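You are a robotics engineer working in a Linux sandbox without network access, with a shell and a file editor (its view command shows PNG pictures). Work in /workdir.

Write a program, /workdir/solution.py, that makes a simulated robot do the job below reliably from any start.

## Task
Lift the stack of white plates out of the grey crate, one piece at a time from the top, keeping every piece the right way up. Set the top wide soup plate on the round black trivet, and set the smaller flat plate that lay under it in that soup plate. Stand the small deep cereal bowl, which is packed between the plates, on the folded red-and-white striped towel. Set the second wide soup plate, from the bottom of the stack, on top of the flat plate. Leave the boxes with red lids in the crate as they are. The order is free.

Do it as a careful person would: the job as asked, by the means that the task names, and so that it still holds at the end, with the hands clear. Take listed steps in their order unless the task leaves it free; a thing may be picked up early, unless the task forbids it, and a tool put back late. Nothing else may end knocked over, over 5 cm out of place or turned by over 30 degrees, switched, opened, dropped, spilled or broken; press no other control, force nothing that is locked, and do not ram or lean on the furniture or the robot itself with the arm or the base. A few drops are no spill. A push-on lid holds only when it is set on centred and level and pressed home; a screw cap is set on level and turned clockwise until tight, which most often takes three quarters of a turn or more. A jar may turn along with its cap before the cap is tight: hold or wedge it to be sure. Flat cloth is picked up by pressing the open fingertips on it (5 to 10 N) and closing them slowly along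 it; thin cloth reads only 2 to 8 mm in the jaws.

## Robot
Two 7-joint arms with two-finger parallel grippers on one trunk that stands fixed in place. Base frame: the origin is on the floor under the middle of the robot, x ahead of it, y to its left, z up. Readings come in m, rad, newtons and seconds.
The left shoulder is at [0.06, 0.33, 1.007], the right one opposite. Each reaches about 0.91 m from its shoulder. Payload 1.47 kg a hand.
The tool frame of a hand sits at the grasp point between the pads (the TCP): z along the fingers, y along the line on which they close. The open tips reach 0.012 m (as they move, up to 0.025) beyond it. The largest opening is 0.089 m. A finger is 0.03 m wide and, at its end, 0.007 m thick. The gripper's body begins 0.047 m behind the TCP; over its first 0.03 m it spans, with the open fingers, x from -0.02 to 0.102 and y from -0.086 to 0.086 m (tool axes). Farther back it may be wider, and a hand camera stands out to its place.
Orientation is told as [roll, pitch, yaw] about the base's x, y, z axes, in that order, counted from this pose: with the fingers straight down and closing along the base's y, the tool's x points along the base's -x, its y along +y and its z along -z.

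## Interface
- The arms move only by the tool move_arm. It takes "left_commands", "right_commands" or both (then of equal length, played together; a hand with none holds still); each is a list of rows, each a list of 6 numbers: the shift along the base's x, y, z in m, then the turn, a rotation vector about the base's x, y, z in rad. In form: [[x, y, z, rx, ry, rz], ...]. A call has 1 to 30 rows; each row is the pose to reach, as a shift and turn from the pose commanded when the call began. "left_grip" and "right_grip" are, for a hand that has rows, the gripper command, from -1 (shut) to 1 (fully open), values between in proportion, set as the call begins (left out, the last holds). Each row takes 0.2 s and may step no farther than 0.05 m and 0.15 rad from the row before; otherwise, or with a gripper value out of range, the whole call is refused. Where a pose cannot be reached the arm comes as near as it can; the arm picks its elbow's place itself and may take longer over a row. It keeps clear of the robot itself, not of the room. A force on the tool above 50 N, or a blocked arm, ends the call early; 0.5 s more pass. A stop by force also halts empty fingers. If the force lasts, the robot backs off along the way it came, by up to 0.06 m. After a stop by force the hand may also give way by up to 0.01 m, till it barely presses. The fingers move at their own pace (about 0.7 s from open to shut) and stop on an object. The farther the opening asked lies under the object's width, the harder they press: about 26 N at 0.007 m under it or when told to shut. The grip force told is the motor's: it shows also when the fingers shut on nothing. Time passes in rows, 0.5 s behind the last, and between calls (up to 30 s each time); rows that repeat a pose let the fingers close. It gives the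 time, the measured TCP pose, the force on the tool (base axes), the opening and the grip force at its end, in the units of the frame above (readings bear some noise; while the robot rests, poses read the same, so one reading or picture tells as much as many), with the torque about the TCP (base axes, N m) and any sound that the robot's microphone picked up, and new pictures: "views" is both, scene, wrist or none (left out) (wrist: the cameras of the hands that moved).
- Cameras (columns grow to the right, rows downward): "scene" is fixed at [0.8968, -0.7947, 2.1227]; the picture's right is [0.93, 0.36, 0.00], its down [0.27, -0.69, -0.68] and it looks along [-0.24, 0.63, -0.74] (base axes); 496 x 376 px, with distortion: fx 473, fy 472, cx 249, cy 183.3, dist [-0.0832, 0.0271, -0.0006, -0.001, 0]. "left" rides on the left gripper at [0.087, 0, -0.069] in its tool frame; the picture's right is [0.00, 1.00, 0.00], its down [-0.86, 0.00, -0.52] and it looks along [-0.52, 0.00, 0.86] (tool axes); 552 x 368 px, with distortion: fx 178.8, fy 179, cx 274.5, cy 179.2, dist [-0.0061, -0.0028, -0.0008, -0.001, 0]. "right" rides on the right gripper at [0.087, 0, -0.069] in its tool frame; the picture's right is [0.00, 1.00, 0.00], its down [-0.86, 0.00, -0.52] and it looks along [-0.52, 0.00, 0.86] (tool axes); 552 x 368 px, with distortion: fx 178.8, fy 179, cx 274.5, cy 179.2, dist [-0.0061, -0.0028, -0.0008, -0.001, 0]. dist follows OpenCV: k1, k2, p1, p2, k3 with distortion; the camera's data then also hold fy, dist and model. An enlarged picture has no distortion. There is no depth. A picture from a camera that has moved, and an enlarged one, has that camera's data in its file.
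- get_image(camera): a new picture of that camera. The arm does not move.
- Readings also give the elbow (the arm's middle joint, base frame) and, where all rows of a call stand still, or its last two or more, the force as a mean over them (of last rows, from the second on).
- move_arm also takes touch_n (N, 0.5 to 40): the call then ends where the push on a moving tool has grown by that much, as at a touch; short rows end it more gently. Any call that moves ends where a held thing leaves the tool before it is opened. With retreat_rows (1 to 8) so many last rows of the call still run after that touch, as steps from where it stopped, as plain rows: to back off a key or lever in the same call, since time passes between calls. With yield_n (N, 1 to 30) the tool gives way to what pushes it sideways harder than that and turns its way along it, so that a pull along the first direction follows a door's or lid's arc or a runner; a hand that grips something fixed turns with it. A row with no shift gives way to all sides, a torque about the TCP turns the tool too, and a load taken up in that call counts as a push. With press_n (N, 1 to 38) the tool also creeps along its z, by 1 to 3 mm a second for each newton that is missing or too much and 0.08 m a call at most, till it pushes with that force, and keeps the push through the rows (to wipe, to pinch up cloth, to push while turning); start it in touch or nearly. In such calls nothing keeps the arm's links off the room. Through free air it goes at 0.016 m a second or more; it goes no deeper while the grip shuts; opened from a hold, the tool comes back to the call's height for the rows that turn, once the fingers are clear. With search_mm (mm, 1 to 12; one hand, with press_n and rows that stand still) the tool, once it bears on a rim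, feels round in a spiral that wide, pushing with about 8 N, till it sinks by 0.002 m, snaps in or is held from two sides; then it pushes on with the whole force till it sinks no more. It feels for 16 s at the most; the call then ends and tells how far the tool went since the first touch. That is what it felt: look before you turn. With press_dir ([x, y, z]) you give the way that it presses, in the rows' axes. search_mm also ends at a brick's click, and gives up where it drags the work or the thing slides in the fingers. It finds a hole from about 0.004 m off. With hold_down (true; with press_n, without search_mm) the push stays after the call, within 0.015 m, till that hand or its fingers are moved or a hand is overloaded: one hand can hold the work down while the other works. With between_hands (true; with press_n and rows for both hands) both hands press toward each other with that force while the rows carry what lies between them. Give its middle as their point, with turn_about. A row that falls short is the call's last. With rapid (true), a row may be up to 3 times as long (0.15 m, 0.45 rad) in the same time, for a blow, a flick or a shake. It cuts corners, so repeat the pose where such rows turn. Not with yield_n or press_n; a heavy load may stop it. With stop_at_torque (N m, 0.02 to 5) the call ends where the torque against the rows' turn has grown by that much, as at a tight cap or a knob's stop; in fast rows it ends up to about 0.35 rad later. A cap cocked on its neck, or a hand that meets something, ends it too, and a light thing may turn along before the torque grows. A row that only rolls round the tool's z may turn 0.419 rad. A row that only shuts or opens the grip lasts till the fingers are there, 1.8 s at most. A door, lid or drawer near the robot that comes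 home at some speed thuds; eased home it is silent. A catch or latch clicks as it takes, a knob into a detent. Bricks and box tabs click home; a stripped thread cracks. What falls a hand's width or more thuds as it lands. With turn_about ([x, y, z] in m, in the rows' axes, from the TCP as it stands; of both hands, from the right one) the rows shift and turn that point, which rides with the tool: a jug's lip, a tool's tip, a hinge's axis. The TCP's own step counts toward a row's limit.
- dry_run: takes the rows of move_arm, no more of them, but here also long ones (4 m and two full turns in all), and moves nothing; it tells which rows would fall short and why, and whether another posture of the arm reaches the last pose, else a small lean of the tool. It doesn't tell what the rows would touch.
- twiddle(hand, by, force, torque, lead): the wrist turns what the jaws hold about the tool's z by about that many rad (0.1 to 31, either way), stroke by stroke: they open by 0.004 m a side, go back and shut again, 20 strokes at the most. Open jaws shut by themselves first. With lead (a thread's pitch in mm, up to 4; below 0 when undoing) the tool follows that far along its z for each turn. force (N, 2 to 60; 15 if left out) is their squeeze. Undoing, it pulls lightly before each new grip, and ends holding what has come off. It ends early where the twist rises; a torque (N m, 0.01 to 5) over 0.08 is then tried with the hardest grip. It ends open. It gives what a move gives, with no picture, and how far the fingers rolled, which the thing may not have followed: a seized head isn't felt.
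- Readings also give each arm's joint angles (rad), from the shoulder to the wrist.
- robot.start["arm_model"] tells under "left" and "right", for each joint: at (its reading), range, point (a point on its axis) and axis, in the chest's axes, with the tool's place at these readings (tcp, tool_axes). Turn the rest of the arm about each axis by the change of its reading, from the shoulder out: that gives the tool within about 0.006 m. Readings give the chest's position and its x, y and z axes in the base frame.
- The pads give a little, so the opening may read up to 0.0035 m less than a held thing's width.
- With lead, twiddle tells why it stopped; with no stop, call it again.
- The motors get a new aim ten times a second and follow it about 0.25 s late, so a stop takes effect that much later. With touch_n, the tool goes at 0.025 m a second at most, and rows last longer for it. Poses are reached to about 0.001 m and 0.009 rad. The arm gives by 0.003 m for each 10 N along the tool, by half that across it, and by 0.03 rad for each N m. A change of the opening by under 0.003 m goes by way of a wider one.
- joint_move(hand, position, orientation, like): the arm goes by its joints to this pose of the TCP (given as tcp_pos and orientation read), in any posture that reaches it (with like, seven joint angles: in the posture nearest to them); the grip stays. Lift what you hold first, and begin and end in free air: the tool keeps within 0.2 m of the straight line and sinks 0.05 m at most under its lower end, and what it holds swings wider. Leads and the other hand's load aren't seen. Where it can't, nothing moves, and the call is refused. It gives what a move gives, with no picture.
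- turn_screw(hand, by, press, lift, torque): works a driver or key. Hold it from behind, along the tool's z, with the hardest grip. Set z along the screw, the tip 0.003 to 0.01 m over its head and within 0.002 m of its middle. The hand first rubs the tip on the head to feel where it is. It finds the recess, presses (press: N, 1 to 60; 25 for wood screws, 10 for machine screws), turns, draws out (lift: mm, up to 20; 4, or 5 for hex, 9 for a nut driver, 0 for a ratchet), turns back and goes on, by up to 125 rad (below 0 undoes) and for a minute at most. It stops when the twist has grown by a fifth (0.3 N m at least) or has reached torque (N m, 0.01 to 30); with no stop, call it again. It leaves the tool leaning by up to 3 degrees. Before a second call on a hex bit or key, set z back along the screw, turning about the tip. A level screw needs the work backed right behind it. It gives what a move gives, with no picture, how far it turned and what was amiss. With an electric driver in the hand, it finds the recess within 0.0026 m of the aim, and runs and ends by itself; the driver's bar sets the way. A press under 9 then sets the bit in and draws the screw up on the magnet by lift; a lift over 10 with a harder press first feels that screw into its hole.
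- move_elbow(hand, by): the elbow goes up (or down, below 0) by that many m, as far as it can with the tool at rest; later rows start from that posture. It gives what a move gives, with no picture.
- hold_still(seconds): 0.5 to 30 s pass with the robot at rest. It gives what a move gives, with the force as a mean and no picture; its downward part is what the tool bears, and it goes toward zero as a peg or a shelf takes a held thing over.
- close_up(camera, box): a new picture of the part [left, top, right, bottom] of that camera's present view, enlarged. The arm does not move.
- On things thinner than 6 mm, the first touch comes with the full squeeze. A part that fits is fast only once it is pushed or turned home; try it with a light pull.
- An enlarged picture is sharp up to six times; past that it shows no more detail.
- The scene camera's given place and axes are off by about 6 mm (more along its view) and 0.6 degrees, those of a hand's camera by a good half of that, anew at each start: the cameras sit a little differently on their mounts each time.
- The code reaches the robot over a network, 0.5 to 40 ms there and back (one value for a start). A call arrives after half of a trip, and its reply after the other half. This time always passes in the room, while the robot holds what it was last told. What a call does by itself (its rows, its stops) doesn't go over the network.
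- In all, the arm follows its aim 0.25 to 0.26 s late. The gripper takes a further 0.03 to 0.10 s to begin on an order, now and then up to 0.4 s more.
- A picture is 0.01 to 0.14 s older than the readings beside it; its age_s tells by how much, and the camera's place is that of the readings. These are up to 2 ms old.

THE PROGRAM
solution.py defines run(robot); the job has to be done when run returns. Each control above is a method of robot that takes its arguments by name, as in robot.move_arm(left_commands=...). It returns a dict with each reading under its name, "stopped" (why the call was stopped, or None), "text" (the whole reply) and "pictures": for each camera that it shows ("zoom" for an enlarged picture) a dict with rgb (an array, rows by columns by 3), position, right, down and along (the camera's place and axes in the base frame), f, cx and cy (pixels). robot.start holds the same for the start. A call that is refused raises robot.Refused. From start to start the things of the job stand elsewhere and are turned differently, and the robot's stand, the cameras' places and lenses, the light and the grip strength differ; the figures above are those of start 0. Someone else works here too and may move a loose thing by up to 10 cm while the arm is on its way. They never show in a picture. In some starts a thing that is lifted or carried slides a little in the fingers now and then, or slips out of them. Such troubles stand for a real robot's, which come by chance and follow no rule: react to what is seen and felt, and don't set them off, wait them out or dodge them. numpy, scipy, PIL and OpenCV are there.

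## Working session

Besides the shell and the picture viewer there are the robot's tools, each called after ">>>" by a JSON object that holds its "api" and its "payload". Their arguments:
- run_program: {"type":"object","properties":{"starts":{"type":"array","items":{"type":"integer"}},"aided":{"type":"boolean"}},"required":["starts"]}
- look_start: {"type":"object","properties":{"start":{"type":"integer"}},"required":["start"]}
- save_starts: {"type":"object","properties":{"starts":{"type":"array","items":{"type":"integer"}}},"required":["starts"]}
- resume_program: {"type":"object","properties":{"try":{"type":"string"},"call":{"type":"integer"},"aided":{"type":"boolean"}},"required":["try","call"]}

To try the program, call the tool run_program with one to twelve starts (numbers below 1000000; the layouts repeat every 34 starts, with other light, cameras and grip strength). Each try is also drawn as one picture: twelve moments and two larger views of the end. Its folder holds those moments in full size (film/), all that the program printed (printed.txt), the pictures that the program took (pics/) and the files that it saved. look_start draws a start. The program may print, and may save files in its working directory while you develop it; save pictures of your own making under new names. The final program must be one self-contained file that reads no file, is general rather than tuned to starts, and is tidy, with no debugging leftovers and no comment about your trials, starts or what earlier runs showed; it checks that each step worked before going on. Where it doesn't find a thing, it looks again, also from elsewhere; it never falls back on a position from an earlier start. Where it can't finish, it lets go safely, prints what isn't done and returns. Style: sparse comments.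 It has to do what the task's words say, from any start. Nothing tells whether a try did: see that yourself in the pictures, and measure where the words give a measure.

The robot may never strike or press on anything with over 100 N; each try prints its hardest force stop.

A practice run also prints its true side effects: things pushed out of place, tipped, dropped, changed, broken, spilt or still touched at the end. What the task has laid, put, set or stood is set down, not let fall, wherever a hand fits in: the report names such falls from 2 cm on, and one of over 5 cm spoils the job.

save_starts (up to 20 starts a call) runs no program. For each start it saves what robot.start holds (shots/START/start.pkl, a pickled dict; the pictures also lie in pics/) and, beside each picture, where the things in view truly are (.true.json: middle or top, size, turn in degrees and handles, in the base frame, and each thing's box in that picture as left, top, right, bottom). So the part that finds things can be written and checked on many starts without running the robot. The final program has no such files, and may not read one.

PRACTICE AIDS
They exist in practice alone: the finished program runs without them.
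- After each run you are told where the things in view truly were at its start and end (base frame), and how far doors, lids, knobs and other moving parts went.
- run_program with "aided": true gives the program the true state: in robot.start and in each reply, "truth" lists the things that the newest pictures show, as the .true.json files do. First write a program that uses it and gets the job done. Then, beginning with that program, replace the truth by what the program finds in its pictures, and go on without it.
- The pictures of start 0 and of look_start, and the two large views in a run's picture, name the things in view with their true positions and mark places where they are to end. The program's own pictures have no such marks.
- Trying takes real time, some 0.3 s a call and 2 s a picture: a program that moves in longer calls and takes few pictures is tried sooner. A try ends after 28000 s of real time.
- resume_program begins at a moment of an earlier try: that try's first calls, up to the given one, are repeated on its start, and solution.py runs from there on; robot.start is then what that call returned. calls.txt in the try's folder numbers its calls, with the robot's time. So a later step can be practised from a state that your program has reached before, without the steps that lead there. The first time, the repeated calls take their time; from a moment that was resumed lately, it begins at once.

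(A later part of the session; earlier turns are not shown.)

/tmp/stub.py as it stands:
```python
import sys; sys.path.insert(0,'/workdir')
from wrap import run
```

>>> {"api": "run_program", "payload": {"starts": [500,501,502,503,504,505,506,507,508,509,510,511]}}

```text
start 500: the program ran to its end; ended at 288 s after 217 calls; force stops 0; side effects: none; picture: runs/054_start500/film.png
truly, at the start (base frame, m): striped soup bowl middle [0.759, -0.125, 1.188], turned 0.0 degrees; trivet middle [0.849, 0.216, 0.919], turned -127.0 degrees; side plate middle [0.75, -0.13, 1.168], turned 0.0 degrees; cereal bowl middle [0.75, -0.13, 1.129], turned 0.0 degrees; folded tea towel middle [0.615, 0.2, 0.918], turned 0.0 degrees; striped soup bowl middle [0.75, -0.13, 1.113], turned 0.0 degrees
truly, at the end (base frame, m): striped soup bowl middle [0.853, 0.212, 0.952], turned -24.0 degrees; trivet middle [0.849, 0.216, 0.919], turned -127.0 degrees; side plate middle [0.852, 0.214, 0.949], turned 14.0 degrees; cereal bowl middle [0.621, 0.203, 0.961], turned 35.0 degrees; folded tea towel middle [0.615, 0.2, 0.918], turned 0.0 degrees; striped soup bowl middle [0.852, 0.215, 0.969], turned 40.0 degrees
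truly, parts that move: top sink unit drawer slides from 0 (shut) to 475 (open) mm: 0 at the start, 0 to 0 on the way, 0 at the end; second sink unit drawer slides from 0 (shut) to 475 (open) mm: 0 at the start, 0 to 0 on the way, 0 at the end

start 501: the program ran to its end; ended at 289 s after 214 calls; force stops 0; side effects: none; picture: runs/054_start501/film.png
truly, at the start (base frame, m): striped soup bowl middle [0.759, -0.125, 1.188], turned 0.0 degrees; trivet middle [0.88, 0.182, 0.919], turned -81.0 degrees; side plate middle [0.75, -0.13, 1.168], turned 0.0 degrees; cereal bowl middle [0.75, -0.13, 1.129], turned 0.0 degrees; folded tea towel middle [0.62, 0.151, 0.918], turned 157.0 degrees; striped soup bowl middle [0.75, -0.13, 1.113], turned 0.0 degrees
truly, at the end (base frame, m): striped soup bowl middle [0.88, 0.18, 0.952], turned -26.0 degrees; trivet middle [0.88, 0.182, 0.919], turned -81.0 degrees; side plate middle [0.88, 0.181, 0.949], turned 13.0 degrees; cereal bowl middle [0.62, 0.153, 0.961], turned 19.0 degrees; folded tea towel middle [0.62, 0.151, 0.918], turned 157.0 degrees; striped soup bowl middle [0.878, 0.182, 0.969], turned 38.0 degrees
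truly, parts that move: top sink unit drawer slides from 0 (shut) to 475 (open) mm: 0 at the start, 0 to 0 on the way, 0 at the end; second sink unit drawer slides from 0 (shut) to 475 (open) mm: 0 at the start, 0 to 0 on the way, 0 at the end

start 502: the program ran to its end; ended at 282 s after 214 calls; force stops 0; side effects: none; picture: runs/054_start502/film.png
truly, at the start (base frame, m): striped soup bowl middle [0.709, -0.125, 1.188], turned 0.0 degrees; trivet middle [0.815, 0.246, 0.919], turned -175.0 degrees; side plate middle [0.7, -0.13, 1.168], turned 0.0 degrees; cereal bowl middle [0.7, -0.13, 1.129], turned 0.0 degrees; folded tea towel middle [0.553, 0.181, 0.918], turned 96.0 degrees; striped soup bowl middle [0.7, -0.13, 1.113], turned 0.0 degrees
truly, at the end (base frame, m): striped soup bowl middle [0.814, 0.235, 0.952], turned -21.0 degrees; trivet middle [0.815, 0.246, 0.919], turned -175.0 degrees; side plate middle [0.815, 0.236, 0.949], turned 16.0 degrees; cereal bowl middle [0.55, 0.183, 0.961], turned 29.0 degrees; folded tea towel middle [0.553, 0.181, 0.918], turned 96.0 degrees; striped soup bowl middle [0.812, 0.236, 0.969], turned 36.0 degrees; oblong box lid middle [0.7, -0.13, 1.081], turned 0.0 degrees
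truly, parts that move: second sink unit drawer slides from 0 (shut) to 475 (open) mm: 0 at the start, 0 to 0 on the way, 0 at the end; top sink unit drawer slides from 0 (shut) to 475 (open) mm: 0 at the start, 0 to 0 on the way, 0 at the end

start 503: the program ran to its end; ended at 292 s after 218 calls; force stops 0; side effects: none; picture: runs/054_start503/film.png
truly, at the start (base frame, m): striped soup bowl middle [0.809, -0.075, 1.188], turned 0.0 degrees; trivet middle [0.901, 0.234, 0.919], turned -96.0 degrees; side plate middle [0.8, -0.08, 1.168], turned 0.0 degrees; cereal bowl middle [0.8, -0.08, 1.129], turned 0.0 degrees; folded tea towel middle [0.667, 0.177, 0.918], turned -96.0 degrees; striped soup bowl middle [0.8, -0.08, 1.113], turned 0.0 degrees
truly, at the end (base frame, m): striped soup bowl middle [0.908, 0.232, 0.952], turned -25.0 degrees; trivet middle [0.901, 0.234, 0.919], turned -96.0 degrees; side plate middle [0.908, 0.231, 0.949], turned 15.0 degrees; cereal bowl middle [0.672, 0.176, 0.961], turned 9.0 degrees; folded tea towel middle [0.667, 0.177, 0.918], turned -96.0 degrees; striped soup bowl middle [0.911, 0.237, 0.969], turned 28.0 degrees
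truly, parts that move: top sink unit drawer slides from 0 (shut) to 475 (open) mm: 0 at the start, 0 to 0 on the way, 0 at the end; second sink unit drawer slides from 0 (shut) to 475 (open) mm: 0 at the start, 0 to 0 on the way, 0 at the end

start 504: the program ran to its end; ended at 346 s after 250 calls; force stops 0; side effects: none; picture: runs/054_start504/film.png
truly, at the start (base frame, m): striped soup bowl middle [0.759, -0.075, 1.188], turned 0.0 degrees; trivet middle [0.857, 0.246, 0.919], turned -52.0 degrees; side plate middle [0.75, -0.08, 1.168], turned 0.0 degrees; cereal bowl middle [0.75, -0.08, 1.129], turned 0.0 degrees; folded tea towel middle [0.61, 0.31, 0.918], turned 85.0 degrees; striped soup bowl middle [0.75, -0.08, 1.113], turned 0.0 degrees
truly, at the end (base frame, m): striped soup bowl middle [0.863, 0.239, 0.952], turned -24.0 degrees; trivet middle [0.857, 0.246, 0.919], turned -52.0 degrees; side plate middle [0.857, 0.242, 0.949], turned 16.0 degrees; cereal bowl middle [0.611, 0.312, 0.961], turned 12.0 degrees; folded tea towel middle [0.61, 0.31, 0.918], turned 85.0 degrees; striped soup bowl middle [0.867, 0.239, 0.969], turned 34.0 degrees
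truly, parts that move: top sink unit drawer slides from 0 (shut) to 475 (open) mm: 0 at the start, 0 to 0 on the way, 0 at the end; second sink unit drawer slides from 0 (shut) to 475 (open) mm: 0 at the start, 0 to 0 on the way, 0 at the end
Trying the cereal bowl again: it slid in the fingers.

start 505: the program ran to its end; ended at 293 s after 214 calls; force stops 0; side effects: none; picture: runs/054_start505/film.png
truly, at the start (base frame, m): striped soup bowl middle [0.709, -0.075, 1.188], turned 0.0 degrees; trivet middle [0.801, 0.221, 0.919], turned 62.0 degrees; side plate middle [0.7, -0.08, 1.168], turned 0.0 degrees; cereal bowl middle [0.7, -0.08, 1.129], turned 0.0 degrees; folded tea towel middle [0.554, 0.285, 0.918], turned -93.0 degrees; striped soup bowl middle [0.7, -0.08, 1.113], turned 0.0 degrees
truly, at the end (base frame, m): striped soup bowl middle [0.803, 0.221, 0.952], turned -25.0 degrees; trivet middle [0.801, 0.221, 0.919], turned 62.0 degrees; side plate middle [0.801, 0.222, 0.949], turned 14.0 degrees; cereal bowl middle [0.557, 0.284, 0.961], turned 27.0 degrees; folded tea towel middle [0.554, 0.285, 0.918], turned -93.0 degrees; striped soup bowl middle [0.801, 0.223, 0.969], turned 31.0 degrees
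truly, parts that move: top sink unit drawer slides from 0 (shut) to 475 (open) mm: 0 at the start, 0 to 0 on the way, 0 at the end; tap spout turns from 0 (shut) to 60 (open) degrees: 0 at the start, 0 to 0 on the way, 0 at the end; second sink unit drawer slides from 0 (shut) to 475 (open) mm: 0 at the start, 0 to 0 on the way, 0 at the end

start 506: the program ran to its end; ended at 352 s after 252 calls; force stops 0; side effects: none; picture: runs/054_start506/film.png
truly, at the start (base frame, m): striped soup bowl middle [0.759, -0.175, 1.188], turned 0.0 degrees; trivet middle [0.874, 0.092, 0.919], turned 10.0 degrees; side plate middle [0.75, -0.18, 1.168], turned 0.0 degrees; cereal bowl middle [0.75, -0.18, 1.129], turned 0.0 degrees; folded tea towel middle [0.625, 0.17, 0.918], turned 174.0 degrees; striped soup bowl middle [0.75, -0.18, 1.113], turned 0.0 degrees
truly, at the end (base frame, m): striped soup bowl middle [0.878, 0.098, 0.952], turned -28.0 degrees; trivet middle [0.874, 0.092, 0.919], turned 10.0 degrees; side plate middle [0.878, 0.101, 0.949], turned 7.0 degrees; cereal bowl middle [0.625, 0.175, 0.961], turned 32.0 degrees; folded tea towel middle [0.626, 0.17, 0.918], turned 174.0 degrees; striped soup bowl middle [0.877, 0.095, 0.969], turned 32.0 degrees
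truly, parts that move: top sink unit drawer slides from 0 (shut) to 475 (open) mm: 0 at the start, 0 to 0 on the way, 0 at the end; second sink unit drawer slides from 0 (shut) to 475 (open) mm: 0 at the start, 0 to 0 on the way, 0 at the end
Trying the top soup plate again: it slid in the fingers.

start 507: the program ran to its end; ended at 284 s after 215 calls; force stops 0; side effects: none; picture: runs/054_start507/film.png
truly, at the start (base frame, m): striped soup bowl middle [0.709, -0.175, 1.188], turned 0.0 degrees; trivet middle [0.814, 0.188, 0.919], turned -75.0 degrees; side plate middle [0.7, -0.18, 1.168], turned 0.0 degrees; cereal bowl middle [0.7, -0.18, 1.129], turned 0.0 degrees; folded tea towel middle [0.563, 0.1, 0.918], turned -79.0 degrees; striped soup bowl middle [0.7, -0.18, 1.113], turned 0.0 degrees
truly, at the end (base frame, m): striped soup bowl middle [0.815, 0.184, 0.952], turned -23.0 degrees; trivet middle [0.814, 0.188, 0.919], turned -75.0 degrees; side plate middle [0.813, 0.185, 0.949], turned 17.0 degrees; cereal bowl middle [0.568, 0.101, 0.961], turned 20.0 degrees; folded tea towel middle [0.563, 0.1, 0.918], turned -79.0 degrees; striped soup bowl middle [0.813, 0.182, 0.969], turned 37.0 degrees; oblong box lid middle [0.7, -0.18, 1.081], turned 0.0 degrees; food box middle [0.7, -0.18, 1.051], turned 0.0 degrees
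truly, parts that move: top sink unit drawer slides from 0 (shut) to 475 (open) mm: 0 at the start, 0 to 0 on the way, 0 at the end; second sink unit drawer slides from 0 (shut) to 475 (open) mm: 0 at the start, 0 to 0 on the way, 0 at the end

start 508: the program ran to its end; ended at 291 s after 214 calls; force stops 0; side effects: none; picture: runs/054_start508/film.png
truly, at the start (base frame, m): striped soup bowl middle [0.809, -0.175, 1.188], turned 0.0 degrees; trivet middle [0.903, 0.153, 0.919], turned 66.0 degrees; side plate middle [0.8, -0.18, 1.168], turned 0.0 degrees; cereal bowl middle [0.8, -0.18, 1.129], turned 0.0 degrees; folded tea towel middle [0.665, 0.15, 0.918], turned 0.0 degrees; striped soup bowl middle [0.8, -0.18, 1.113], turned 0.0 degrees
truly, at the end (base frame, m): striped soup bowl middle [0.905, 0.151, 0.952], turned -6.0 degrees; trivet middle [0.903, 0.153, 0.919], turned 66.0 degrees; side plate middle [0.905, 0.154, 0.949], turned 12.0 degrees; cereal bowl middle [0.668, 0.153, 0.961], turned 36.0 degrees; folded tea towel middle [0.665, 0.15, 0.918], turned 0.0 degrees; striped soup bowl middle [0.903, 0.152, 0.969], turned 17.0 degrees
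truly, parts that move: top sink unit drawer slides from 0 (shut) to 475 (open) mm: 0 at the start, 0 to 0 on the way, 0 at the end; second sink unit drawer slides from 0 (shut) to 475 (open) mm: 0 at the start, 0 to 0 on the way, 0 at the end

start 509: the program ran to its end; ended at 325 s after 243 calls; force stops 0; side effects: none; picture: runs/054_start509/film.png
truly, at the start (base frame, m): striped soup bowl middle [0.759, -0.175, 1.188], turned 0.0 degrees; trivet middle [0.849, 0.203, 0.919], turned 178.0 degrees; side plate middle [0.75, -0.18, 1.168], turned 0.0 degrees; cereal bowl middle [0.75, -0.18, 1.129], turned 0.0 degrees; folded tea towel middle [0.614, 0.114, 0.918], turned -64.0 degrees; striped soup bowl middle [0.75, -0.18, 1.113], turned 0.0 degrees
truly, at the end (base frame, m): striped soup bowl middle [0.853, 0.187, 0.952], turned -24.0 degrees; trivet middle [0.849, 0.203, 0.919], turned 178.0 degrees; side plate middle [0.854, 0.19, 0.949], turned 17.0 degrees; cereal bowl middle [0.615, 0.119, 0.961], turned 28.0 degrees; folded tea towel middle [0.615, 0.114, 0.918], turned -64.0 degrees; striped soup bowl middle [0.85, 0.188, 0.969], turned 32.0 degrees
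truly, parts that move: top sink unit drawer slides from 0 (shut) to 475 (open) mm: 0 at the start, 0 to 0 on the way, 0 at the end; second sink unit drawer slides from 0 (shut) to 475 (open) mm: 0 at the start, 0 to 0 on the way, 0 at the end
Trying the second soup plate again: it slid in the fingers.

start 510: the program ran to its end; ended at 338 s after 243 calls; force stops 0; side effects: none; picture: runs/054_start510/film.png
truly, at the start (base frame, m): striped soup bowl middle [0.759, -0.125, 1.188], turned 0.0 degrees; trivet middle [0.862, 0.148, 0.919], turned 14.0 degrees; side plate middle [0.75, -0.13, 1.168], turned 0.0 degrees; cereal bowl middle [0.75, -0.13, 1.129], turned 0.0 degrees; folded tea towel middle [0.619, 0.24, 0.918], turned -15.0 degrees; striped soup bowl middle [0.75, -0.13, 1.113], turned 0.0 degrees
truly, at the end (base frame, m): striped soup bowl middle [0.864, 0.153, 0.952], turned -27.0 degrees; trivet middle [0.862, 0.148, 0.919], turned 14.0 degrees; side plate middle [0.857, 0.16, 0.949], turned 10.0 degrees; cereal bowl middle [0.622, 0.244, 0.961], turned 25.0 degrees; folded tea towel middle [0.619, 0.24, 0.918], turned -15.0 degrees; striped soup bowl middle [0.864, 0.154, 0.969], turned 28.0 degrees
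truly, parts that move: top sink unit drawer slides from 0 (shut) to 475 (open) mm: 0 at the start, 0 to 0 on the way, 0 at the end; second sink unit drawer slides from 0 (shut) to 475 (open) mm: 0 at the start, 0 to 0 on the way, 0 at the end
Trying the top soup plate again: it slid in the fingers.

start 511: the program ran to its end; ended at 284 s after 214 calls; force stops 0; side effects: none; picture: runs/054_start511/film.png
truly, at the start (base frame, m): striped soup bowl middle [0.709, -0.075, 1.188], turned 0.0 degrees; trivet middle [0.836, 0.253, 0.919], turned -86.0 degrees; side plate middle [0.7, -0.08, 1.168], turned 0.0 degrees; cereal bowl middle [0.7, -0.08, 1.129], turned 0.0 degrees; folded tea towel middle [0.555, 0.272, 0.918], turned -76.0 degrees; striped soup bowl middle [0.7, -0.08, 1.113], turned 0.0 degrees
truly, at the end (base frame, m): striped soup bowl middle [0.844, 0.252, 0.952], turned -21.0 degrees; trivet middle [0.836, 0.253, 0.919], turned -86.0 degrees; side plate middle [0.845, 0.252, 0.949], turned 17.0 degrees; cereal bowl middle [0.552, 0.269, 0.961], turned 23.0 degrees; folded tea towel middle [0.555, 0.272, 0.918], turned -76.0 degrees; striped soup bowl middle [0.843, 0.256, 0.969], turned 42.0 degrees
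truly, parts that move: top sink unit drawer slides from 0 (shut) to 475 (open) mm: 0 at the start, 0 to 0 on the way, 0 at the end; tap spout turns from 0 (shut) to 60 (open) degrees: 0 at the start, 0 to 0 on the way, 0 at the end; second sink unit drawer slides from 0 (shut) to 475 (open) mm: 0 at the start, 0 to 0 on the way, 0 at the end
```

View /workdir/runs/054_start510/film.png

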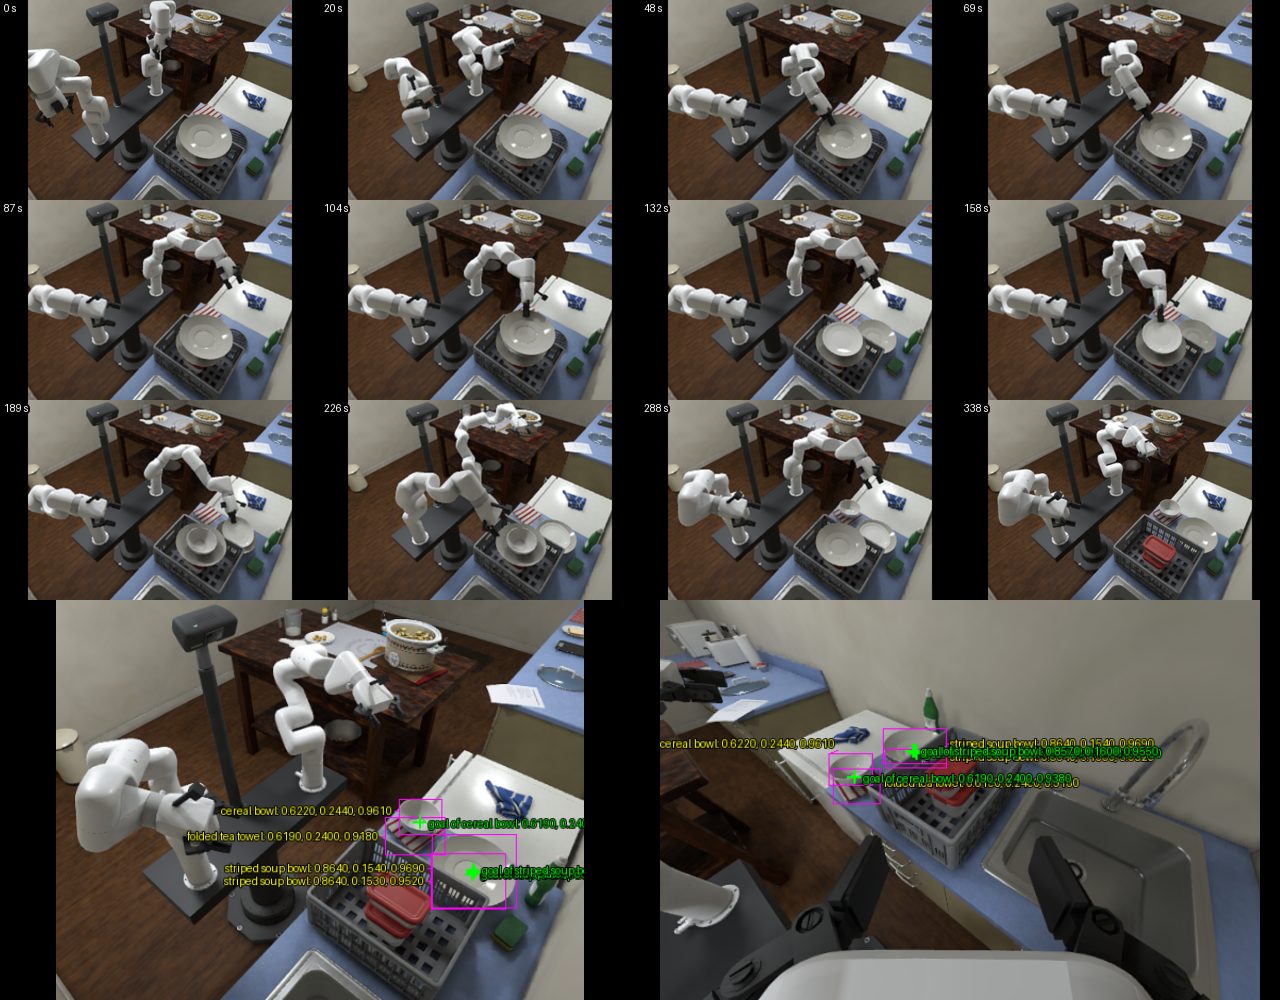

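>>> {"api": "run_program", "payload": {"starts": [512,513,514,515,516,517,518,519,520,521,522]}}

```text
start 512: the program ran to its end; ended at 292 s after 215 calls; force stops 0; side effects: none; picture: runs/055_start512/film.png
truly, at the start (base frame, m): striped soup bowl middle [0.809, -0.175, 1.188], turned 0.0 degrees; trivet middle [0.89, 0.152, 0.919], turned 40.0 degrees; side plate middle [0.8, -0.18, 1.168], turned 0.0 degrees; cereal bowl middle [0.8, -0.18, 1.129], turned 0.0 degrees; folded tea towel middle [0.665, 0.15, 0.918], turned 0.0 degrees; striped soup bowl middle [0.8, -0.18, 1.113], turned 0.0 degrees
truly, at the end (base frame, m): striped soup bowl middle [0.891, 0.152, 0.952], turned -6.0 degrees; trivet middle [0.89, 0.152, 0.919], turned 40.0 degrees; side plate middle [0.89, 0.154, 0.949], turned 11.0 degrees; cereal bowl middle [0.661, 0.152, 0.961], turned 31.0 degrees; folded tea towel middle [0.665, 0.15, 0.918], turned 0.0 degrees; striped soup bowl middle [0.89, 0.154, 0.969], turned 17.0 degrees
truly, parts that move: top sink unit drawer slides from 0 (shut) to 475 (open) mm: 0 at the start, 0 to 0 on the way, 0 at the end; second sink unit drawer slides from 0 (shut) to 475 (open) mm: 0 at the start, 0 to 0 on the way, 0 at the end

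start 513: the program ran to its end; ended at 289 s after 214 calls; force stops 0; side effects: none; picture: runs/055_start513/film.png
truly, at the start (base frame, m): striped soup bowl middle [0.759, -0.125, 1.188], turned 0.0 degrees; trivet middle [0.885, 0.237, 0.919], turned -175.0 degrees; side plate middle [0.75, -0.13, 1.168], turned 0.0 degrees; cereal bowl middle [0.75, -0.13, 1.129], turned 0.0 degrees; folded tea towel middle [0.638, 0.204, 0.918], turned 121.0 degrees; striped soup bowl middle [0.75, -0.13, 1.113], turned 0.0 degrees
truly, at the end (base frame, m): striped soup bowl middle [0.889, 0.234, 0.952], turned -22.0 degrees; trivet middle [0.885, 0.237, 0.919], turned -175.0 degrees; side plate middle [0.889, 0.235, 0.949], turned 17.0 degrees; cereal bowl middle [0.637, 0.204, 0.961], turned 19.0 degrees; folded tea towel middle [0.638, 0.204, 0.918], turned 121.0 degrees; striped soup bowl middle [0.886, 0.235, 0.969], turned 40.0 degrees
truly, parts that move: top sink unit drawer slides from 0 (shut) to 475 (open) mm: 0 at the start, 0 to 0 on the way, 0 at the end; second sink unit drawer slides from 0 (shut) to 475 (open) mm: 0 at the start, 0 to 0 on the way, 0 at the end

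start 514: the program ran to its end; ended at 290 s after 214 calls; force stops 0; side effects: none; picture: runs/055_start514/film.png
truly, at the start (base frame, m): striped soup bowl middle [0.759, -0.125, 1.188], turned 0.0 degrees; trivet middle [0.869, 0.176, 0.919], turned 15.0 degrees; side plate middle [0.75, -0.13, 1.168], turned 0.0 degrees; cereal bowl middle [0.75, -0.13, 1.129], turned 0.0 degrees; folded tea towel middle [0.624, 0.231, 0.918], turned 73.0 degrees; striped soup bowl middle [0.75, -0.13, 1.113], turned 0.0 degrees
truly, at the end (base frame, m): striped soup bowl middle [0.877, 0.169, 0.952], turned -26.0 degrees; trivet middle [0.869, 0.176, 0.919], turned 15.0 degrees; side plate middle [0.876, 0.17, 0.949], turned 13.0 degrees; cereal bowl middle [0.623, 0.232, 0.961], turned 28.0 degrees; folded tea towel middle [0.624, 0.231, 0.918], turned 73.0 degrees; striped soup bowl middle [0.876, 0.169, 0.969], turned 32.0 degrees
truly, parts that move: top sink unit drawer slides from 0 (shut) to 475 (open) mm: 0 at the start, 0 to 0 on the way, 0 at the end; second sink unit drawer slides from 0 (shut) to 475 (open) mm: 0 at the start, 0 to 0 on the way, 0 at the end

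start 515: the program ran to its end; ended at 296 s after 214 calls; force stops 0; side effects: none; picture: runs/055_start515/film.png
truly, at the start (base frame, m): striped soup bowl middle [0.759, -0.125, 1.188], turned 0.0 degrees; trivet middle [0.838, 0.225, 0.919], turned 5.0 degrees; side plate middle [0.75, -0.13, 1.168], turned 0.0 degrees; cereal bowl middle [0.75, -0.13, 1.129], turned 0.0 degrees; folded tea towel middle [0.597, 0.236, 0.918], turned -66.0 degrees; striped soup bowl middle [0.75, -0.13, 1.113], turned 0.0 degrees
truly, at the end (base frame, m): striped soup bowl middle [0.839, 0.222, 0.952], turned -23.0 degrees; trivet middle [0.838, 0.225, 0.919], turned 5.0 degrees; side plate middle [0.839, 0.221, 0.949], turned 16.0 degrees; cereal bowl middle [0.599, 0.237, 0.961], turned 34.0 degrees; folded tea towel middle [0.597, 0.236, 0.918], turned -66.0 degrees; striped soup bowl middle [0.84, 0.225, 0.969], turned 40.0 degrees
truly, parts that move: top sink unit drawer slides from 0 (shut) to 475 (open) mm: 0 at the start, 0 to 0 on the way, 0 at the end; second sink unit drawer slides from 0 (shut) to 475 (open) mm: 0 at the start, 0 to 0 on the way, 0 at the end

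start 516: the program ran to its end; ended at 300 s after 214 calls; force stops 0; side effects: none; picture: runs/055_start516/film.png
truly, at the start (base frame, m): striped soup bowl middle [0.809, -0.125, 1.188], turned 0.0 degrees; trivet middle [0.893, 0.163, 0.919], turned 165.0 degrees; side plate middle [0.8, -0.13, 1.168], turned 0.0 degrees; cereal bowl middle [0.8, -0.13, 1.129], turned 0.0 degrees; folded tea towel middle [0.655, 0.178, 0.918], turned 110.0 degrees; striped soup bowl middle [0.8, -0.13, 1.113], turned 0.0 degrees
truly, at the end (base frame, m): striped soup bowl middle [0.888, 0.165, 0.952], turned -25.0 degrees; trivet middle [0.893, 0.163, 0.919], turned 165.0 degrees; side plate middle [0.888, 0.168, 0.949], turned 11.0 degrees; cereal bowl middle [0.65, 0.179, 0.961], turned 35.0 degrees; folded tea towel middle [0.655, 0.178, 0.918], turned 110.0 degrees; striped soup bowl middle [0.882, 0.166, 0.969], turned 21.0 degrees
truly, parts that move: top sink unit drawer slides from 0 (shut) to 475 (open) mm: 0 at the start, 0 to 0 on the way, 0 at the end; second sink unit drawer slides from 0 (shut) to 475 (open) mm: 0 at the start, 0 to 0 on the way, 0 at the end

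start 517: the program ran to its end; ended at 292 s after 214 calls; force stops 0; side effects: none; picture: runs/055_start517/film.png
truly, at the start (base frame, m): striped soup bowl middle [0.809, -0.125, 1.188], turned 0.0 degrees; trivet middle [0.893, 0.206, 0.919], turned -156.0 degrees; side plate middle [0.8, -0.13, 1.168], turned 0.0 degrees; cereal bowl middle [0.8, -0.13, 1.129], turned 0.0 degrees; folded tea towel middle [0.646, 0.146, 0.918], turned 115.0 degrees; striped soup bowl middle [0.8, -0.13, 1.113], turned 0.0 degrees
truly, at the end (base frame, m): striped soup bowl middle [0.892, 0.208, 0.952], turned -22.0 degrees; trivet middle [0.893, 0.206, 0.919], turned -156.0 degrees; side plate middle [0.891, 0.21, 0.949], turned 15.0 degrees; cereal bowl middle [0.642, 0.149, 0.961], turned 28.0 degrees; folded tea towel middle [0.646, 0.146, 0.918], turned 115.0 degrees; striped soup bowl middle [0.887, 0.211, 0.969], turned 25.0 degrees
truly, parts that move: top sink unit drawer slides from 0 (shut) to 475 (open) mm: 0 at the start, 0 to 0 on the way, 0 at the end; second sink unit drawer slides from 0 (shut) to 475 (open) mm: 0 at the start, 0 to 0 on the way, 0 at the end

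start 518: the program ran to its end; ended at 292 s after 217 calls; force stops 0; side effects: none; picture: runs/055_start518/film.png
truly, at the start (base frame, m): striped soup bowl middle [0.709, -0.125, 1.188], turned 0.0 degrees; trivet middle [0.799, 0.158, 0.919], turned -171.0 degrees; side plate middle [0.7, -0.13, 1.168], turned 0.0 degrees; cereal bowl middle [0.7, -0.13, 1.129], turned 0.0 degrees; folded tea towel middle [0.554, 0.141, 0.918], turned 155.0 degrees; striped soup bowl middle [0.7, -0.13, 1.113], turned 0.0 degrees
truly, at the end (base frame, m): striped soup bowl middle [0.798, 0.157, 0.952], turned -26.0 degrees; trivet middle [0.799, 0.158, 0.919], turned -171.0 degrees; side plate middle [0.794, 0.165, 0.949], turned 11.0 degrees; cereal bowl middle [0.56, 0.143, 0.961], turned 17.0 degrees; folded tea towel middle [0.555, 0.141, 0.918], turned 155.0 degrees; striped soup bowl middle [0.8, 0.159, 0.969], turned 37.0 degrees; oblong box lid middle [0.7, -0.13, 1.081], turned 0.0 degrees
truly, parts that move: top sink unit drawer slides from 0 (shut) to 475 (open) mm: 0 at the start, 0 to 0 on the way, 0 at the end; second sink unit drawer slides from 0 (shut) to 475 (open) mm: 0 at the start, 0 to 0 on the way, 0 at the end

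start 519: the program ran to its end; ended at 298 s after 216 calls; force stops 0; side effects: none; picture: runs/055_start519/film.png
truly, at the start (base frame, m): striped soup bowl middle [0.759, -0.125, 1.188], turned 0.0 degrees; trivet middle [0.915, 0.233, 0.919], turned -170.0 degrees; side plate middle [0.75, -0.13, 1.168], turned 0.0 degrees; cereal bowl middle [0.75, -0.13, 1.129], turned 0.0 degrees; folded tea towel middle [0.616, 0.177, 0.918], turned 62.0 degrees; striped soup bowl middle [0.75, -0.13, 1.113], turned 0.0 degrees
truly, at the end (base frame, m): striped soup bowl middle [0.903, 0.223, 0.952], turned -22.0 degrees; trivet middle [0.915, 0.233, 0.919], turned -170.0 degrees; side plate middle [0.901, 0.225, 0.949], turned 15.0 degrees; cereal bowl middle [0.616, 0.179, 0.961], turned 30.0 degrees; folded tea towel middle [0.617, 0.177, 0.918], turned 62.0 degrees; striped soup bowl middle [0.899, 0.223, 0.969], turned 38.0 degrees
truly, parts that move: top sink unit drawer slides from 0 (shut) to 475 (open) mm: 0 at the start, 0 to 0 on the way, 0 at the end; second sink unit drawer slides from 0 (shut) to 475 (open) mm: 0 at the start, 0 to 0 on the way, 0 at the end

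start 520: the program ran to its end; ended at 395 s after 275 calls; force stops 0; side effects: none; picture: runs/055_start520/film.png
truly, at the start (base frame, m): striped soup bowl middle [0.709, -0.175, 1.188], turned 0.0 degrees; trivet middle [0.825, 0.174, 0.919], turned -5.0 degrees; side plate middle [0.7, -0.18, 1.168], turned 0.0 degrees; cereal bowl middle [0.7, -0.18, 1.129], turned 0.0 degrees; folded tea towel middle [0.55, 0.12, 0.918], turned -49.0 degrees; striped soup bowl middle [0.7, -0.18, 1.113], turned 0.0 degrees
truly, at the end (base frame, m): striped soup bowl middle [0.825, 0.173, 0.952], turned -24.0 degrees; trivet middle [0.825, 0.174, 0.919], turned -5.0 degrees; side plate middle [0.822, 0.175, 0.949], turned 15.0 degrees; cereal bowl middle [0.552, 0.122, 0.961], turned 34.0 degrees; folded tea towel middle [0.55, 0.12, 0.918], turned -49.0 degrees; striped soup bowl middle [0.821, 0.176, 0.969], turned -53.0 degrees; oblong box lid middle [0.705, -0.211, 1.08], turned 2.0 degrees; food box middle [0.705, -0.21, 1.051], turned 2.0 degrees
truly, parts that move: top sink unit drawer slides from 0 (shut) to 475 (open) mm: 0 at the start, 0 to 0 on the way, 0 at the end; second sink unit drawer slides from 0 (shut) to 475 (open) mm: 0 at the start, 0 to 0 on the way, 0 at the end
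Trying the cereal bowl again: it slid in the fingers.
Trying the second soup plate again: it slid in the fingers.

start 521: the program ran to its end; ended at 297 s after 214 calls; force stops 0; side effects: none; picture: runs/055_start521/film.png
truly, at the start (base frame, m): striped soup bowl middle [0.759, -0.175, 1.188], turned 0.0 degrees; trivet middle [0.851, 0.179, 0.919], turned 114.0 degrees; side plate middle [0.75, -0.18, 1.168], turned 0.0 degrees; cereal bowl middle [0.75, -0.18, 1.129], turned 0.0 degrees; folded tea towel middle [0.597, 0.12, 0.918], turned 25.0 degrees; striped soup bowl middle [0.75, -0.18, 1.113], turned 0.0 degrees
truly, at the end (base frame, m): striped soup bowl middle [0.849, 0.174, 0.952], turned -24.0 degrees; trivet middle [0.851, 0.179, 0.919], turned 114.0 degrees; side plate middle [0.847, 0.177, 0.949], turned 14.0 degrees; cereal bowl middle [0.597, 0.125, 0.961], turned 30.0 degrees; folded tea towel middle [0.597, 0.12, 0.918], turned 25.0 degrees; striped soup bowl middle [0.849, 0.175, 0.969], turned 37.0 degrees
truly, parts that move: top sink unit drawer slides from 0 (shut) to 475 (open) mm: 0 at the start, 0 to 0 on the way, 0 at the end; second sink unit drawer slides from 0 (shut) to 475 (open) mm: 0 at the start, 0 to 0 on the way, 0 at the end

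start 522: the program ran to its end; ended at 290 s after 214 calls; force stops 0; side effects: none; picture: runs/055_start522/film.png
truly, at the start (base frame, m): striped soup bowl middle [0.809, -0.075, 1.188], turned 0.0 degrees; trivet middle [0.931, 0.287, 0.919], turned -103.0 degrees; side plate middle [0.8, -0.08, 1.168], turned 0.0 degrees; cereal bowl middle [0.8, -0.08, 1.129], turned 0.0 degrees; folded tea towel middle [0.68, 0.261, 0.918], turned -2.0 degrees; striped soup bowl middle [0.8, -0.08, 1.113], turned 0.0 degrees
truly, at the end (base frame, m): striped soup bowl middle [0.936, 0.288, 0.952], turned -21.0 degrees; trivet middle [0.931, 0.287, 0.919], turned -103.0 degrees; side plate middle [0.935, 0.287, 0.949], turned 22.0 degrees; cereal bowl middle [0.681, 0.262, 0.961], turned -8.0 degrees; folded tea towel middle [0.68, 0.261, 0.918], turned -2.0 degrees; striped soup bowl middle [0.934, 0.289, 0.969], turned 34.0 degrees
truly, parts that move: top sink unit drawer slides from 0 (shut) to 475 (open) mm: 0 at the start, 0 to 0 on the way, 0 at the end; second sink unit drawer slides from 0 (shut) to 475 (open) mm: 0 at the start, 0 to 0 on the way, 0 at the end
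```

View /workdir/runs/055_start520/film.png

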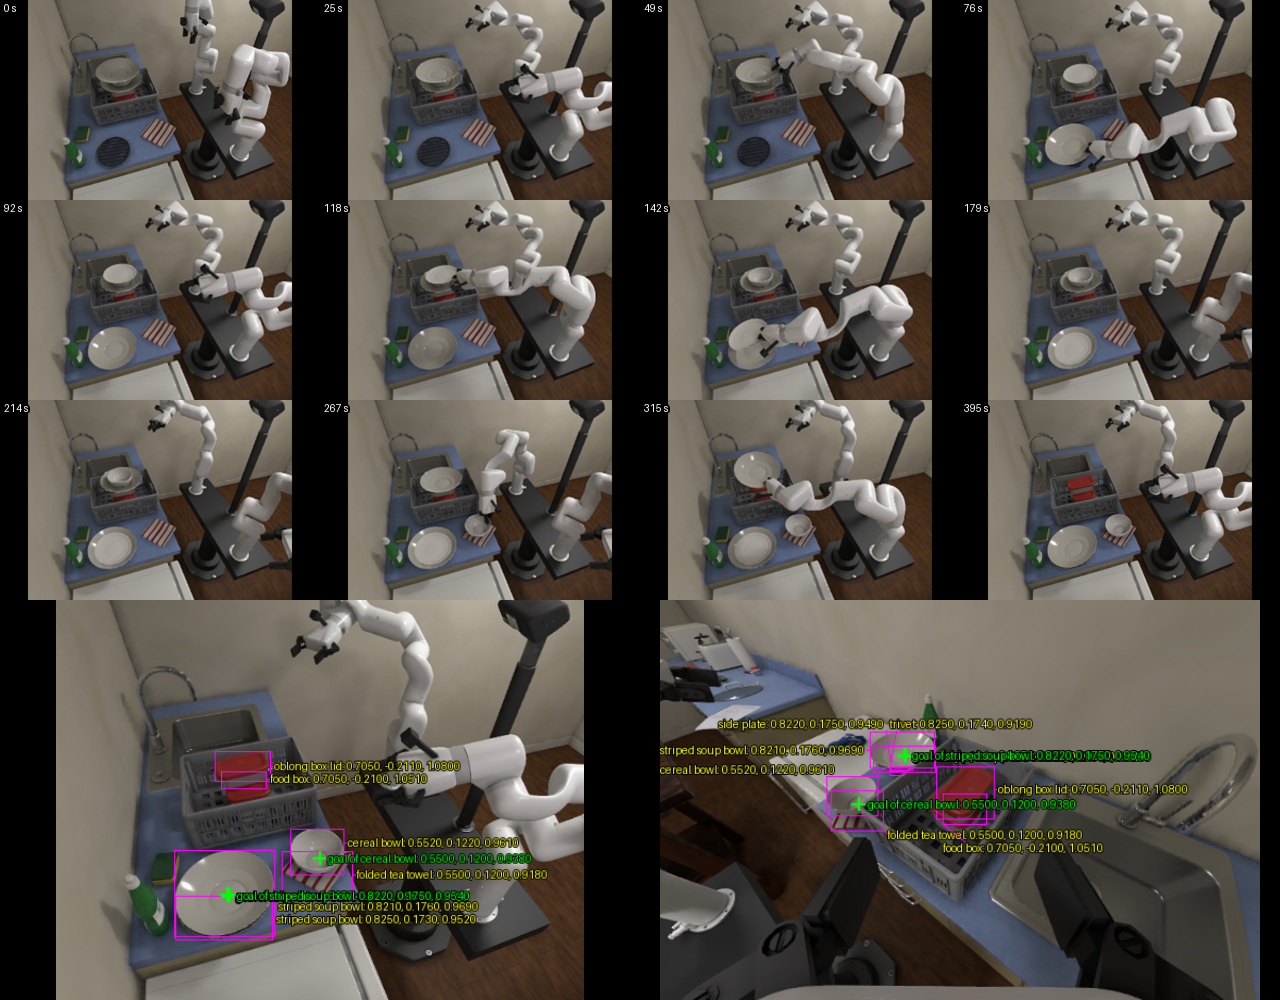

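```bash
cd /workdir && cp /tmp/stub.py solution.py; ls runs/055_start520/pics | tail -40 | tr '\n' ' '
```

```text
255_left.json 255_left.png 256_right.json 256_right.png 265_left.json 265_left.png 266_right.json 266_right.png 270_left.json 270_left.png 272_left.json 272_left.png 278_left.json 278_left.png 279_right.json 279_right.png 283_left.json 283_left.png 284_right.json 284_right.png 291_left.json 291_left.png 292_left.json 292_left.png 293_right.json 293_right.png 295_left.json 295_left.png 296_left.json 296_left.png 297_right.json 297_right.png 310_left.json 310_left.png 311_right.json 311_right.png 312_left.json 312_left.png 313_right.json 313_right.png 
```

>>> {"api": "run_program", "payload": {"starts": [520], "aided": true}}

```text
start 520: the program ran to its end; ended at 322 s after 238 calls; force stops 0; side effects: none; picture: runs/056_start520/film.png
truly, at the start (base frame, m): striped soup bowl middle [0.709, -0.175, 1.188], turned 0.0 degrees; trivet middle [0.825, 0.174, 0.919], turned -5.0 degrees; side plate middle [0.7, -0.18, 1.168], turned 0.0 degrees; cereal bowl middle [0.7, -0.18, 1.129], turned 0.0 degrees; folded tea towel middle [0.55, 0.12, 0.918], turned -49.0 degrees; striped soup bowl middle [0.7, -0.18, 1.113], turned 0.0 degrees
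truly, at the end (base frame, m): striped soup bowl middle [0.824, 0.172, 0.952], turned -26.0 degrees; trivet middle [0.825, 0.174, 0.919], turned -5.0 degrees; side plate middle [0.823, 0.173, 0.949], turned 15.0 degrees; cereal bowl middle [0.553, 0.122, 0.961], turned 34.0 degrees; folded tea towel middle [0.55, 0.12, 0.918], turned -49.0 degrees; striped soup bowl middle [0.822, 0.174, 0.969], turned 39.0 degrees; oblong box lid middle [0.7, -0.18, 1.081], turned 0.0 degrees; food box middle [0.7, -0.18, 1.051], turned 0.0 degrees
truly, parts that move: top sink unit drawer slides from 0 (shut) to 475 (open) mm: 0 at the start, 0 to 0 on the way, 0 at the end; second sink unit drawer slides from 0 (shut) to 475 (open) mm: 0 at the start, 0 to 0 on the way, 0 at the end
```

```bash
cd /workdir && cp job.py solution.py; python3 summ.py 056 | cut -c1-400; grep -B22 -A14 "Trying the second" runs/056_start520/trace.txt | cut -c1-200
```

```text
056_start520 top  2/t0 flat  1/t1 last  3/t1 bowl  4/t0 | 36-42-42-37 37-37-43-43 32-36-36v12-36v10 23v30 41-46-42-42 | Trying the second soup plate again: it slid in the fingers. pop snap 
   ~ best_fit [0.83, 0.1723, 0.9523] t0 [0.962] r0.099
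   ~ best_fit [0.699, -0.1793, 1.1354] t0 [0.972 0.762] r0.127
   ~ best_fit [0.8232, 0.1721, 0.9744] t0 [0.798] r0.127
   ~ plan_hold az 109 skew 0
174 240 l joint_move [0.7399, 0.2002, 1.3009] F [0.0, 0.5, 0.2] T0.03 w 0.089 q [0.1 0.2 0.3 0.6] 
175 242 l grasp<pick [0.6388, -0.0073, 1.2222] F [-0.1, -0.1, 0.7] T0.01 w 0.0218 q [0.1 0.2 0.8 1. ] 
   ~ best_fit [0.698, -0.1808, 1.1324] t0 [0.884] r0.127
177 245 l grasp<pick [0.6452, -0.0334, 1.164] F [-0.6, 0.0, 0.4] T0.05 w 0.0218 q [0.2 0.3 0.8 0.8] 
   ~ best_fit [0.6978, -0.1805, 1.1323] t0 [0.835] r0.127
179 246 l grasp<pick [0.6495, -0.0441, 1.1549] F [0.7, 0.1, 0.0] T0.05 w 0.0218 q [0.2 0.3 0.8 0.8] 
180 249 l grasp<pick [0.6614, -0.0784, 1.1279] F [0.8, 0.0, -0.1] T0.04 w 0.0218 q [0.2 0.4 0.8 0.7] 
181 250 l grasp<pick [0.6602, -0.0746, 1.1264] F [1.0, 0.5, -0.3] T0.04 w 0.0112 q [0.2 0.4 0.8 0.7] 
182 252 l grip<grasp [0.6602, -0.0745, 1.1261] F [-0.4, 0.9, -0.4] T0.12 w 0.0053 q [0.2 0.4 0.8 0.7] 
   ~ grasp bite 0.0410
183 253 l lift [0.6595, -0.0755, 1.1601] F [-0.7, 0.1, -3.8] T0.31 w 0.0085 q [0.2 0.4 0.7 0.8] 
       oblong b [0.7, -0.186, 1.083] t6 | striped  [0.702, -0.192, 1.119] t8
       oblong b [0.7, -0.182, 1.081] t2 | striped  [0.703, -0.191, 1.119] t8
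   ~ measure bite 0.0232 droop 0.030
186 257 l set_down<put_back [0.6582, -0.0663, 1.1369] F [0.1, -0.3, -1.4] T0.26 w 0.0053 q [0.2 0.4 0.8 0.7] {'stopped in row 11 (left hand)': 'the force on the tool changed by as much as was asked; t
187 258 l grip<let_go [0.6583, -0.0673, 1.1368] F [0.3, -0.5, 0.6] T0.01 w 0.0128 q [0.2 0.4 0.8 0.7] 
188 259 l let_go<put_back [0.659, -0.0684, 1.1399] F [0.4, -0.1, 0.4] T0.02 w 0.0208 q [0.2 0.4 0.8 0.8] 
189 260 l let_go<put_back [0.6475, -0.0347, 1.1649] F [-0.7, 0.3, 0.1] T0.04 w 0.0208 q [0.2 0.3 0.8 0.8] 
Trying the second soup plate again: it slid in the fingers.
190 262 l rise<withdraw [0.6485, -0.0363, 1.2592] F [0.2, -0.4, 0.1] T0.02 w 0.0208 q [0.2 0.4 0.6 1. ] 
191 264 l withdraw [0.7395, 0.2011, 1.2979] F [0.6, -0.2, -0.7] T0.06 w 0.0208 q [0.2 0.2 0.3 0.6] 
192 267 l joint_move [0.4552, 0.2367, 1.315] F [0.3, -0.9, 0.1] T0.03 w 0.0208 q [ 0.4 -0.9  0.   0.4] 
       striped  [0.702, -0.187, 1.113] t0
   ~ best_fit [0.8297, 0.1721, 0.9517] t0 [0.959] r0.099
   ~ best_fit [0.7011, -0.1865, 1.1353] t0 [0.974 0.772] r0.127
   ~ best_fit [0.8229, 0.172, 0.9742] t0 [0.791] r0.127
   ~ plan_hold az 101 skew 0
196 272 l joint_move [0.7392, 0.1999, 1.301] F [0.9, 0.5, -0.5] T0.02 w 0.0889 q [0.2 0.2 0.3 0.6] 
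197 276 l grasp<pick [0.6659, -0.0055, 1.2222] F [0.0, -0.4, 0.2] T0.02 w 0.0216 q [0.1 0.5 0.8 1.2] 
   ~ best_fit [0.7003, -0.1887, 1.1327] t0 [0.754] r0.127
199 278 l grasp<pick [0.671, -0.0382, 1.1632] F [-0.2, 0.7, 1.4] T0.07 w 0.0216 q [0.2 0.5 0.8 1. ] 
   ~ best_fit [0.6996, -0.1885, 1.1339] t0 [0.768] r0.127
201 279 l grasp<pick [0.6722, -0.0463, 1.156] F [0.2, -1.4, -0.7] T0.03 w 0.0216 q [0.2 0.5 0.8 1. ] 
```

```bash
cd /workdir && cmp job.py solution.py && cmp /tmp/job_v13.py solution.py && echo same && wc -l solution.py && grep -n "open(\|truth\|pickle\|imwrite\|np.save\|np.load" solution.py; ls
```

```text
same
1070 solution.py
__pycache__
after.py
aided.py
ba.pkl
ba.py
dev.py
ds.py
ev.py
ev2.py
ev3.py
ev4.py
ev5.py
exp.py
fc.pkl
fcal.py
fcal2.py
job.py
kin.py
lib0.py
mont.py
pics
reach.py
runs
sheet.py
shots
slides.py
solution.py
start0
summ.py
view
vis.py
wrap.py
```

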